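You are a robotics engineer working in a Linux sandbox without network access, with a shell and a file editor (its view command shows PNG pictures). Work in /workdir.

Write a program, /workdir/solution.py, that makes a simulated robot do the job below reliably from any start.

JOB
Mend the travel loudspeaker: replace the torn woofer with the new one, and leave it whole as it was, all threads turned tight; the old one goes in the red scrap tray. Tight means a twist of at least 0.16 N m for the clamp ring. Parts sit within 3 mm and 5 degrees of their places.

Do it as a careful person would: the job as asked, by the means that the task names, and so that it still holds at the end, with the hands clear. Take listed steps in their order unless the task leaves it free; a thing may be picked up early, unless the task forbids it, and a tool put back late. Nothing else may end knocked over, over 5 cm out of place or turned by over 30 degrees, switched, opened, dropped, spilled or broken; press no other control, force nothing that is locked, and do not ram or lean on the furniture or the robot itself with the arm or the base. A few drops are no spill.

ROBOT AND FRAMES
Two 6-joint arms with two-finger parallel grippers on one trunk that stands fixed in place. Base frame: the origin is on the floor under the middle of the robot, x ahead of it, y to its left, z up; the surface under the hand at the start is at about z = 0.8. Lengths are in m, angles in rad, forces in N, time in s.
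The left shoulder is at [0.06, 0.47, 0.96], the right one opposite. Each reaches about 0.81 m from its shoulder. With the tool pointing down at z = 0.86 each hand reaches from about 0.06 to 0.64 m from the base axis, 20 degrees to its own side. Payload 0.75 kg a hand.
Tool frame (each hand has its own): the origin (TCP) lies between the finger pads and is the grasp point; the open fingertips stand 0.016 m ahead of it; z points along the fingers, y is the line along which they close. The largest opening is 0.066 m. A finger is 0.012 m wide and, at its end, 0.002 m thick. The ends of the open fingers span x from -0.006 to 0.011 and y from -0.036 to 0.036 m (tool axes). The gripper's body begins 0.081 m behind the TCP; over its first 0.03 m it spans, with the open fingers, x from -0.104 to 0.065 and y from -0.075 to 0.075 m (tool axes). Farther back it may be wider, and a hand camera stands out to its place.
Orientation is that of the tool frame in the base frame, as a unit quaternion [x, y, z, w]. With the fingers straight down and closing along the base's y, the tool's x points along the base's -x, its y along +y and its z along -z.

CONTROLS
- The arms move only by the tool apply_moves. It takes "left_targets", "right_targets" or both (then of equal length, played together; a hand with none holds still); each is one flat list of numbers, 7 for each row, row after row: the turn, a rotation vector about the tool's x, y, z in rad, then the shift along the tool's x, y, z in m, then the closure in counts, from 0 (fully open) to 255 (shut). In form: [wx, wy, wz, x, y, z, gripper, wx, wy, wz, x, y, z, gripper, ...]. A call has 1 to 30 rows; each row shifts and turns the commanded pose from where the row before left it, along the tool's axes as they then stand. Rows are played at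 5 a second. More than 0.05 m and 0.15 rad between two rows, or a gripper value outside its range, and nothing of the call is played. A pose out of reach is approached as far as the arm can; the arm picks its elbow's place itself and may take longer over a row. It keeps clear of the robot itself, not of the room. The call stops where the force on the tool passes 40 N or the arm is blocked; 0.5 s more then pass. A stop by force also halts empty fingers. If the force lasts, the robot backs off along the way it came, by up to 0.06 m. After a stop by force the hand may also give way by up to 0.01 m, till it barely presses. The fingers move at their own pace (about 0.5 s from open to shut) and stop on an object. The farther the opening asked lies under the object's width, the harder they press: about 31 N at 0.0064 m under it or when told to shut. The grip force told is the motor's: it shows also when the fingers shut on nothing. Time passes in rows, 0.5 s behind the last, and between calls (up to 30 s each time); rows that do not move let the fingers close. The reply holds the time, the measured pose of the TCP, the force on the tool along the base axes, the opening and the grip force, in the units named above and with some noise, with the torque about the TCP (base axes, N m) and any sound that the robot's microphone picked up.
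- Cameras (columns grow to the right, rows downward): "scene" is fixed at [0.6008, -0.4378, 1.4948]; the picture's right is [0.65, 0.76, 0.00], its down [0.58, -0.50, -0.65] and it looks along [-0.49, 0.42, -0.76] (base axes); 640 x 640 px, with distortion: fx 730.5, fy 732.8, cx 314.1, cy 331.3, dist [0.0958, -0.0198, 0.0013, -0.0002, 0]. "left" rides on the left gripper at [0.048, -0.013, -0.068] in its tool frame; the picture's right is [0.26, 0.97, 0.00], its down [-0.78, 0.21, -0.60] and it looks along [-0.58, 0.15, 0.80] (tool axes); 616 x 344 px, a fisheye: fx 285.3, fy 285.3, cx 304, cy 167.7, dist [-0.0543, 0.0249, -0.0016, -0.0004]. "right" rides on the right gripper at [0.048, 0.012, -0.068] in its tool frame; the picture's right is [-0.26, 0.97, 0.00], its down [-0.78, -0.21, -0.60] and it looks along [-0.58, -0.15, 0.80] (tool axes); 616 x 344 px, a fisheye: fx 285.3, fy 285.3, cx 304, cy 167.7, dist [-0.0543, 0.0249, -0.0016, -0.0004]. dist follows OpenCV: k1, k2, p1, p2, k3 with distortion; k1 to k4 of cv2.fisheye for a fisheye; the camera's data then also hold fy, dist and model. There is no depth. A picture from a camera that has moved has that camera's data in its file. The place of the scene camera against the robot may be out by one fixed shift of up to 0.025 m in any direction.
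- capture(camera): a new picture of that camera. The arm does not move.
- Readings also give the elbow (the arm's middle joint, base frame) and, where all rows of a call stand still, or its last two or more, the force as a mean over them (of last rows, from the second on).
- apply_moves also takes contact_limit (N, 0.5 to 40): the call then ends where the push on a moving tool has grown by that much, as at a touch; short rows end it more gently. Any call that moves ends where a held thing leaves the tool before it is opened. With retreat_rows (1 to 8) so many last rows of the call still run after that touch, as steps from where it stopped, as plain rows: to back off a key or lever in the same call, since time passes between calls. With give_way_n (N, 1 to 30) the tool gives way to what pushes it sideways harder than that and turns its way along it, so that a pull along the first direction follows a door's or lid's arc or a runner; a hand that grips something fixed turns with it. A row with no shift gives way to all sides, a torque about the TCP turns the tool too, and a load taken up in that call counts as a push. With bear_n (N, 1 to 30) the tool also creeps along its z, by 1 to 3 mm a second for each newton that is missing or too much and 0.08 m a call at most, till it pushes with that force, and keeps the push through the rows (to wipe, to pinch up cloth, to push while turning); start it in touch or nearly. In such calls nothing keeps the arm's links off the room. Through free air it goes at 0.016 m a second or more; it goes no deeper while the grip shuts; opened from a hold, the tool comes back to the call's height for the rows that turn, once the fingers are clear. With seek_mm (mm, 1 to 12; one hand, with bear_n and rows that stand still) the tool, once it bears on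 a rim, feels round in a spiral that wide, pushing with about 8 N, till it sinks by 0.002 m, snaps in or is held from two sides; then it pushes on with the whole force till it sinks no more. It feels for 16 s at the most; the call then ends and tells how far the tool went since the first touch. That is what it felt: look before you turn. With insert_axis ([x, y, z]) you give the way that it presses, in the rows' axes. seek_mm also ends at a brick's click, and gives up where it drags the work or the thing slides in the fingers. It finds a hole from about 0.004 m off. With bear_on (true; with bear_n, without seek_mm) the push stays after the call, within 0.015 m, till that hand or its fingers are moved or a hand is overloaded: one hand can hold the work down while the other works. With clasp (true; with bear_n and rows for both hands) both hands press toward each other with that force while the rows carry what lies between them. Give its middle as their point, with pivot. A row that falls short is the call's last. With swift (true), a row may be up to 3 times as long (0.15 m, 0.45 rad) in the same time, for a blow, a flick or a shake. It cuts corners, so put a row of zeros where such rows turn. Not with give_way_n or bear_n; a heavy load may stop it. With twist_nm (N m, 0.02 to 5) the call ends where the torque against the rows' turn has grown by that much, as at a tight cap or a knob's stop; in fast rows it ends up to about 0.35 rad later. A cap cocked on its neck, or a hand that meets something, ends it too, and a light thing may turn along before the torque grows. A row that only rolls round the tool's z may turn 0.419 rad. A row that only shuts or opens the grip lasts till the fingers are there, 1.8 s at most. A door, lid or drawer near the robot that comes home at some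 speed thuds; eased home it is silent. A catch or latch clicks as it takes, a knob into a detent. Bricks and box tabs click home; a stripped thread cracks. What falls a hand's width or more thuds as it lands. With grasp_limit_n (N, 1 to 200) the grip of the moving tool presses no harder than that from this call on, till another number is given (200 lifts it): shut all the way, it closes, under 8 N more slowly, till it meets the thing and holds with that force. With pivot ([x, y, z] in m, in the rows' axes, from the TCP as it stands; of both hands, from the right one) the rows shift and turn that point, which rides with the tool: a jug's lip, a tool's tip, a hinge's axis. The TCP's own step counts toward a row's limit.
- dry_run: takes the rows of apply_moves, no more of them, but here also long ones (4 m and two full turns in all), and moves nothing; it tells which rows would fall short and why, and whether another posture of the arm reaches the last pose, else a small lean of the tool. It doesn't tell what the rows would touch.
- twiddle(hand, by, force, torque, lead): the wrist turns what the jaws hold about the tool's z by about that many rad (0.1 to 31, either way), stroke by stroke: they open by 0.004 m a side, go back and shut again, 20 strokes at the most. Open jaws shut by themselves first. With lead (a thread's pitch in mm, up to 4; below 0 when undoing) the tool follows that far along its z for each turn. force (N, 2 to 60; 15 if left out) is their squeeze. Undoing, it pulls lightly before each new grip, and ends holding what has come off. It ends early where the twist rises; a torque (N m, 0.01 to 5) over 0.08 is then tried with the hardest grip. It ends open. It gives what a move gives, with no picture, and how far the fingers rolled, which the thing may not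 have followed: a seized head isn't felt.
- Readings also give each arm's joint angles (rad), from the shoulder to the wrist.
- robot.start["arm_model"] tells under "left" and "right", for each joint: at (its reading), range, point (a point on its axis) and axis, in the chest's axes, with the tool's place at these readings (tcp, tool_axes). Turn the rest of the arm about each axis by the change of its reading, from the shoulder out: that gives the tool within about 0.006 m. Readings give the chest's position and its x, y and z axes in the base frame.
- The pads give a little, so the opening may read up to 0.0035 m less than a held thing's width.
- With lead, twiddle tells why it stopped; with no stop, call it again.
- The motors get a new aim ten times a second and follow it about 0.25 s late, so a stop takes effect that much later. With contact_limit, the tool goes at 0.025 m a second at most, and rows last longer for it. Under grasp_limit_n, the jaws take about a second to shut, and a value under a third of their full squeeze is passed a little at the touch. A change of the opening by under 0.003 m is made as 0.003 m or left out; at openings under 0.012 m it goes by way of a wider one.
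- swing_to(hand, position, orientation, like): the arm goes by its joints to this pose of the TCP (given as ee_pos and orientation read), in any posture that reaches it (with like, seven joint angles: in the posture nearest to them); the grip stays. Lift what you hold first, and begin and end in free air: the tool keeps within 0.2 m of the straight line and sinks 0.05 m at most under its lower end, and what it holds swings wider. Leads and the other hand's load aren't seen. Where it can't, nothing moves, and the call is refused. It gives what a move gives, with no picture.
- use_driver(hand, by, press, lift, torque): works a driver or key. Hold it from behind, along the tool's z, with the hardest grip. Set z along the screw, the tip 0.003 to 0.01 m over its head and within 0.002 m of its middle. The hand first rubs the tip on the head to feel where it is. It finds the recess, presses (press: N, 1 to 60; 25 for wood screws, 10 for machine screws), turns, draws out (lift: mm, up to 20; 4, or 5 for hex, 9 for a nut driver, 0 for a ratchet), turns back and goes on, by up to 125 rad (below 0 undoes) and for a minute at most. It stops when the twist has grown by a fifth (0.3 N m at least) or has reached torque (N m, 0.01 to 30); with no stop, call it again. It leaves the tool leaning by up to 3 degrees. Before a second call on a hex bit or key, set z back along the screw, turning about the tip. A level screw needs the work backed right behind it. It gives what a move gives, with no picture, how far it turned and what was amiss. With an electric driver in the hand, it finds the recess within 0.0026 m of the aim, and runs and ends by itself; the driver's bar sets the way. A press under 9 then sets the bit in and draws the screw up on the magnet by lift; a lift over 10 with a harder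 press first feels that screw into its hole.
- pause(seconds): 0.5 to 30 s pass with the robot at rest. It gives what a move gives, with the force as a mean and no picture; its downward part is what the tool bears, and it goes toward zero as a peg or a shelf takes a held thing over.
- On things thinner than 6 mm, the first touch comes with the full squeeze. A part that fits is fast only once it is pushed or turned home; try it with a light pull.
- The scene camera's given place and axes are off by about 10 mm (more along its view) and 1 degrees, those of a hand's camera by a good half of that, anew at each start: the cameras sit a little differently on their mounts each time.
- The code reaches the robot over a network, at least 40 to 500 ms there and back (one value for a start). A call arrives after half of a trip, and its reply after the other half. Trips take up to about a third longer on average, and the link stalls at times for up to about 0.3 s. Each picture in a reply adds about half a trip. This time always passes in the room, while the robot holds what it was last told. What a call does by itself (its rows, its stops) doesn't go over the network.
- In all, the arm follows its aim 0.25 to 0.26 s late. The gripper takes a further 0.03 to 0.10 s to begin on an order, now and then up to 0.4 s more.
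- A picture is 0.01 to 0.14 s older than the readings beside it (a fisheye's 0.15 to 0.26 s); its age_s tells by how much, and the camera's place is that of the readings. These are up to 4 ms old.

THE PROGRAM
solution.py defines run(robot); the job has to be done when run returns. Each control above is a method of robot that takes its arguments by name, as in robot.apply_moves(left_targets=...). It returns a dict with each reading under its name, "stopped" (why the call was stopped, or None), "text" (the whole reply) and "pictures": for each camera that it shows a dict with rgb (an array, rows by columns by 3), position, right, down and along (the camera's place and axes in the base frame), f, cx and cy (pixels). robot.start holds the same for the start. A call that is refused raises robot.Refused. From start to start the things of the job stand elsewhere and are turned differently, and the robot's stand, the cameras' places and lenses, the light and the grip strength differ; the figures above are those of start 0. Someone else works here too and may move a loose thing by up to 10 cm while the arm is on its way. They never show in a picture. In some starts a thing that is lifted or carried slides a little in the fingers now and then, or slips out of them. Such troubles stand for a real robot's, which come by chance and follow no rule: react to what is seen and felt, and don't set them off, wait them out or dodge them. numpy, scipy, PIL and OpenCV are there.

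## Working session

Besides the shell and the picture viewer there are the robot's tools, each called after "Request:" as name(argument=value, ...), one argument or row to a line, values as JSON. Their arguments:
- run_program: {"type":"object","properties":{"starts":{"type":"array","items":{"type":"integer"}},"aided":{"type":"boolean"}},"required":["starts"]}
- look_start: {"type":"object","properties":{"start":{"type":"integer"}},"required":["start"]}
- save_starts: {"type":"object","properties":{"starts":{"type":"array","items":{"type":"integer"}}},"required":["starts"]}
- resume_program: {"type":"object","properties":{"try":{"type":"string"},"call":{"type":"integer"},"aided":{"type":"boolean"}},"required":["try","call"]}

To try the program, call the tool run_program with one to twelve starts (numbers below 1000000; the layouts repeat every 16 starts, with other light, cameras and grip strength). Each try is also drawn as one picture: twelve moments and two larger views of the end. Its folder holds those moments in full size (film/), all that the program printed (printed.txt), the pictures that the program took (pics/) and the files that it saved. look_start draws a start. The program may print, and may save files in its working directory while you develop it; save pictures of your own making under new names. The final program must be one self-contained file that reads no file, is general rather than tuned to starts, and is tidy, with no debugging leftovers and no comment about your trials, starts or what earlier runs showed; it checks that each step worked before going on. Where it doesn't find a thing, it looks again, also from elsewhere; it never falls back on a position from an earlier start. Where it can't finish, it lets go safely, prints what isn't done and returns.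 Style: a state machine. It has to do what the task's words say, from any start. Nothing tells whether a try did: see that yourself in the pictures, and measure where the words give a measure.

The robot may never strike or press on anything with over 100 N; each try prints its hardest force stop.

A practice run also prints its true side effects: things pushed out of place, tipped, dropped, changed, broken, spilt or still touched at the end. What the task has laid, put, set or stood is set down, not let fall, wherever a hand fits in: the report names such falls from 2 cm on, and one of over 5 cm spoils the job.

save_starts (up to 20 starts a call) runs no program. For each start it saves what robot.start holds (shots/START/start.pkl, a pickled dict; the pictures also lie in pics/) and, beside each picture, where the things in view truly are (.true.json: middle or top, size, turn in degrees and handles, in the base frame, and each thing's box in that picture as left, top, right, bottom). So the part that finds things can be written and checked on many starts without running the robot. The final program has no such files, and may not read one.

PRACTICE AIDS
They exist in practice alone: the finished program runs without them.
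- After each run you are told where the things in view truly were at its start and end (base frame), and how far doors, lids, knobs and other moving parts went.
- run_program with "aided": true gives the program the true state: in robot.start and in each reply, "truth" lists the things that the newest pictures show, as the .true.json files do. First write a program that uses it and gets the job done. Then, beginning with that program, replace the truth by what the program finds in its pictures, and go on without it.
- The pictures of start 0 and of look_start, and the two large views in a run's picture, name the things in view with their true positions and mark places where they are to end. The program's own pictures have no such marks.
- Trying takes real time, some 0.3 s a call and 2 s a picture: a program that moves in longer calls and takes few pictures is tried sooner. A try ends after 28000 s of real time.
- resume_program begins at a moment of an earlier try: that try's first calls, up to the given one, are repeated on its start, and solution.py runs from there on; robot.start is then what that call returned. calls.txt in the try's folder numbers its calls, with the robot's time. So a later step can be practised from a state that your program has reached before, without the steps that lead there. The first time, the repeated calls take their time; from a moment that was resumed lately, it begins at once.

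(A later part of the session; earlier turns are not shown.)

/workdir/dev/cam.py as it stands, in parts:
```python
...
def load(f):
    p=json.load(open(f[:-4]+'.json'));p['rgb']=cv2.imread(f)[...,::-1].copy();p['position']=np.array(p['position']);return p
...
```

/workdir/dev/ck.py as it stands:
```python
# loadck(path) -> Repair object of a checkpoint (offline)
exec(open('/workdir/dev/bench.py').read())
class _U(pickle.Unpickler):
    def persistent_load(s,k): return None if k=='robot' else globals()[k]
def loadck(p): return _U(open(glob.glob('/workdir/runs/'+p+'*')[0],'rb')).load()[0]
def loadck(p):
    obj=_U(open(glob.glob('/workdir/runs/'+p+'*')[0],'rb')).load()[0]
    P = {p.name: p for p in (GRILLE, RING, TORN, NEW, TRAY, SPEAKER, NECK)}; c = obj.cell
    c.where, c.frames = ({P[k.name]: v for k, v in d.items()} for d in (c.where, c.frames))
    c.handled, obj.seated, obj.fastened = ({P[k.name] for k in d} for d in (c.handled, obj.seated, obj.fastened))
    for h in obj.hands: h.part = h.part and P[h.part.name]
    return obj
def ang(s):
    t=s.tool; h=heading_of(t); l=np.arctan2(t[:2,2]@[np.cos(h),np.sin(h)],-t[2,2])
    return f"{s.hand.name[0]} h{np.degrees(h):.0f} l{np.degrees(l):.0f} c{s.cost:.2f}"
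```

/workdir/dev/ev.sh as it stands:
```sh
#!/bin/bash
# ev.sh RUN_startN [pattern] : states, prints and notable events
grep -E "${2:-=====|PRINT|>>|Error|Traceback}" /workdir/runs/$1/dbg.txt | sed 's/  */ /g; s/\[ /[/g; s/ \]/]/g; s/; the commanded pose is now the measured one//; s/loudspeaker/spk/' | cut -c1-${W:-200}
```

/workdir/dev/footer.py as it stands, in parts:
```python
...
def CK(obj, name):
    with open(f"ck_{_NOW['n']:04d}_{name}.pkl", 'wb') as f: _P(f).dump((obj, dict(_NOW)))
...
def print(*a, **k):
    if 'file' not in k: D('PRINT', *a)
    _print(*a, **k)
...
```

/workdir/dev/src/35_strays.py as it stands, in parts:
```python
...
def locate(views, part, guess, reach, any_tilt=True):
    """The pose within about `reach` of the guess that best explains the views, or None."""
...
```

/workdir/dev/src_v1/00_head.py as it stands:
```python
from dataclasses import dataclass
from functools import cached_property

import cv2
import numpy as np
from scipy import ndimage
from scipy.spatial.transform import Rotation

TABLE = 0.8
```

Request:
resume_program(
  try="057_start7",
  call=199,
  aided=true,
)

```text
start 7: the program ran to its end; ended at 641 s after 152 calls; force stops 0; side effects: none; picture: runs/060_start7/film.png
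truly, at the start (base frame, m): travel loudspeaker middle [0.281, -0.079, 0.824], turned -51.0 degrees; new woofer middle [0.247, -0.197, 0.812], turned 12.0 degrees; clamp ring middle [0.261, -0.055, 0.851], turned -51.0 degrees; round grille middle [0.261, -0.055, 0.852], turned -51.0 degrees; torn woofer middle [0.262, -0.055, 0.843], turned -51.0 degrees; red scrap tray top [0.29, 0.14, 0.804], turned -87.0 degrees; scrap tray middle [0.29, 0.14, 0.812], turned -87.0 degrees; index card middle [0.54, 0.165, 0.801], turned 0.0 degrees; fault note middle [0.61, 0.02, 0.802], turned -82.0 degrees; bottom cover middle [0.601, -0.1, 0.802], turned -88.0 degrees; rubber stamp middle [0.645, 0.135, 0.833], turned -90.0 degrees
truly, at the end (base frame, m): travel loudspeaker middle [0.281, -0.079, 0.824], turned -51.0 degrees; new woofer middle [0.343, -0.147, 0.812], turned -11.0 degrees; clamp ring middle [0.386, -0.06, 0.808], turned -15.0 degrees; round grille middle [0.329, 0.013, 0.81], turned -60.0 degrees; torn woofer middle [0.292, 0.139, 0.816], turned -119.0 degrees; red scrap tray top [0.29, 0.14, 0.804], turned -87.0 degrees; screw tray middle [0.55, -0.405, 0.804], turned -90.0 degrees; battery link middle [0.574, -0.439, 0.804], turned -82.0 degrees; right-channel speaker middle [0.652, -0.392, 0.805], turned -90.0 degrees; laptop middle [0.613, -0.7, 0.813], turned -90.0 degrees; port board middle [0.682, -0.542, 0.817], turned -90.0 degrees; scrap tray middle [0.29, 0.14, 0.812], turned -87.0 degrees; laptop lid middle [0.611, -0.7, 0.802], turned to -0.0 degrees (shut 0.0, open 125.0); index card middle [0.54, 0.165, 0.801], turned 0.0 degrees
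truly, parts that move: laptop lid turns from 0 (shut) to 125 (open) degrees: -0 at the start, -0 to -0 on the way, -0 at the end
stand a fallen part on the bench: the right arm was stopped in row 4 (right hand): the held thing left the tool
stand a fallen part on the bench: the right arm was stopped in row 5 (right hand): the held thing left the tool
stand a fallen part on the bench: the fingers have not closed on the new woofer
stand a fallen part on the bench: the right arm was stopped in row 4 (right hand): the held thing left the tool
stand a fallen part on the bench: the right arm was stopped in row 4 (right hand): the held thing left the tool
Not done: stand a fallen part on the bench; put the new woofer in; set the clamp ring on its thread; turn the clamp ring tight; set the grille on; press the grille home; check the work.
```

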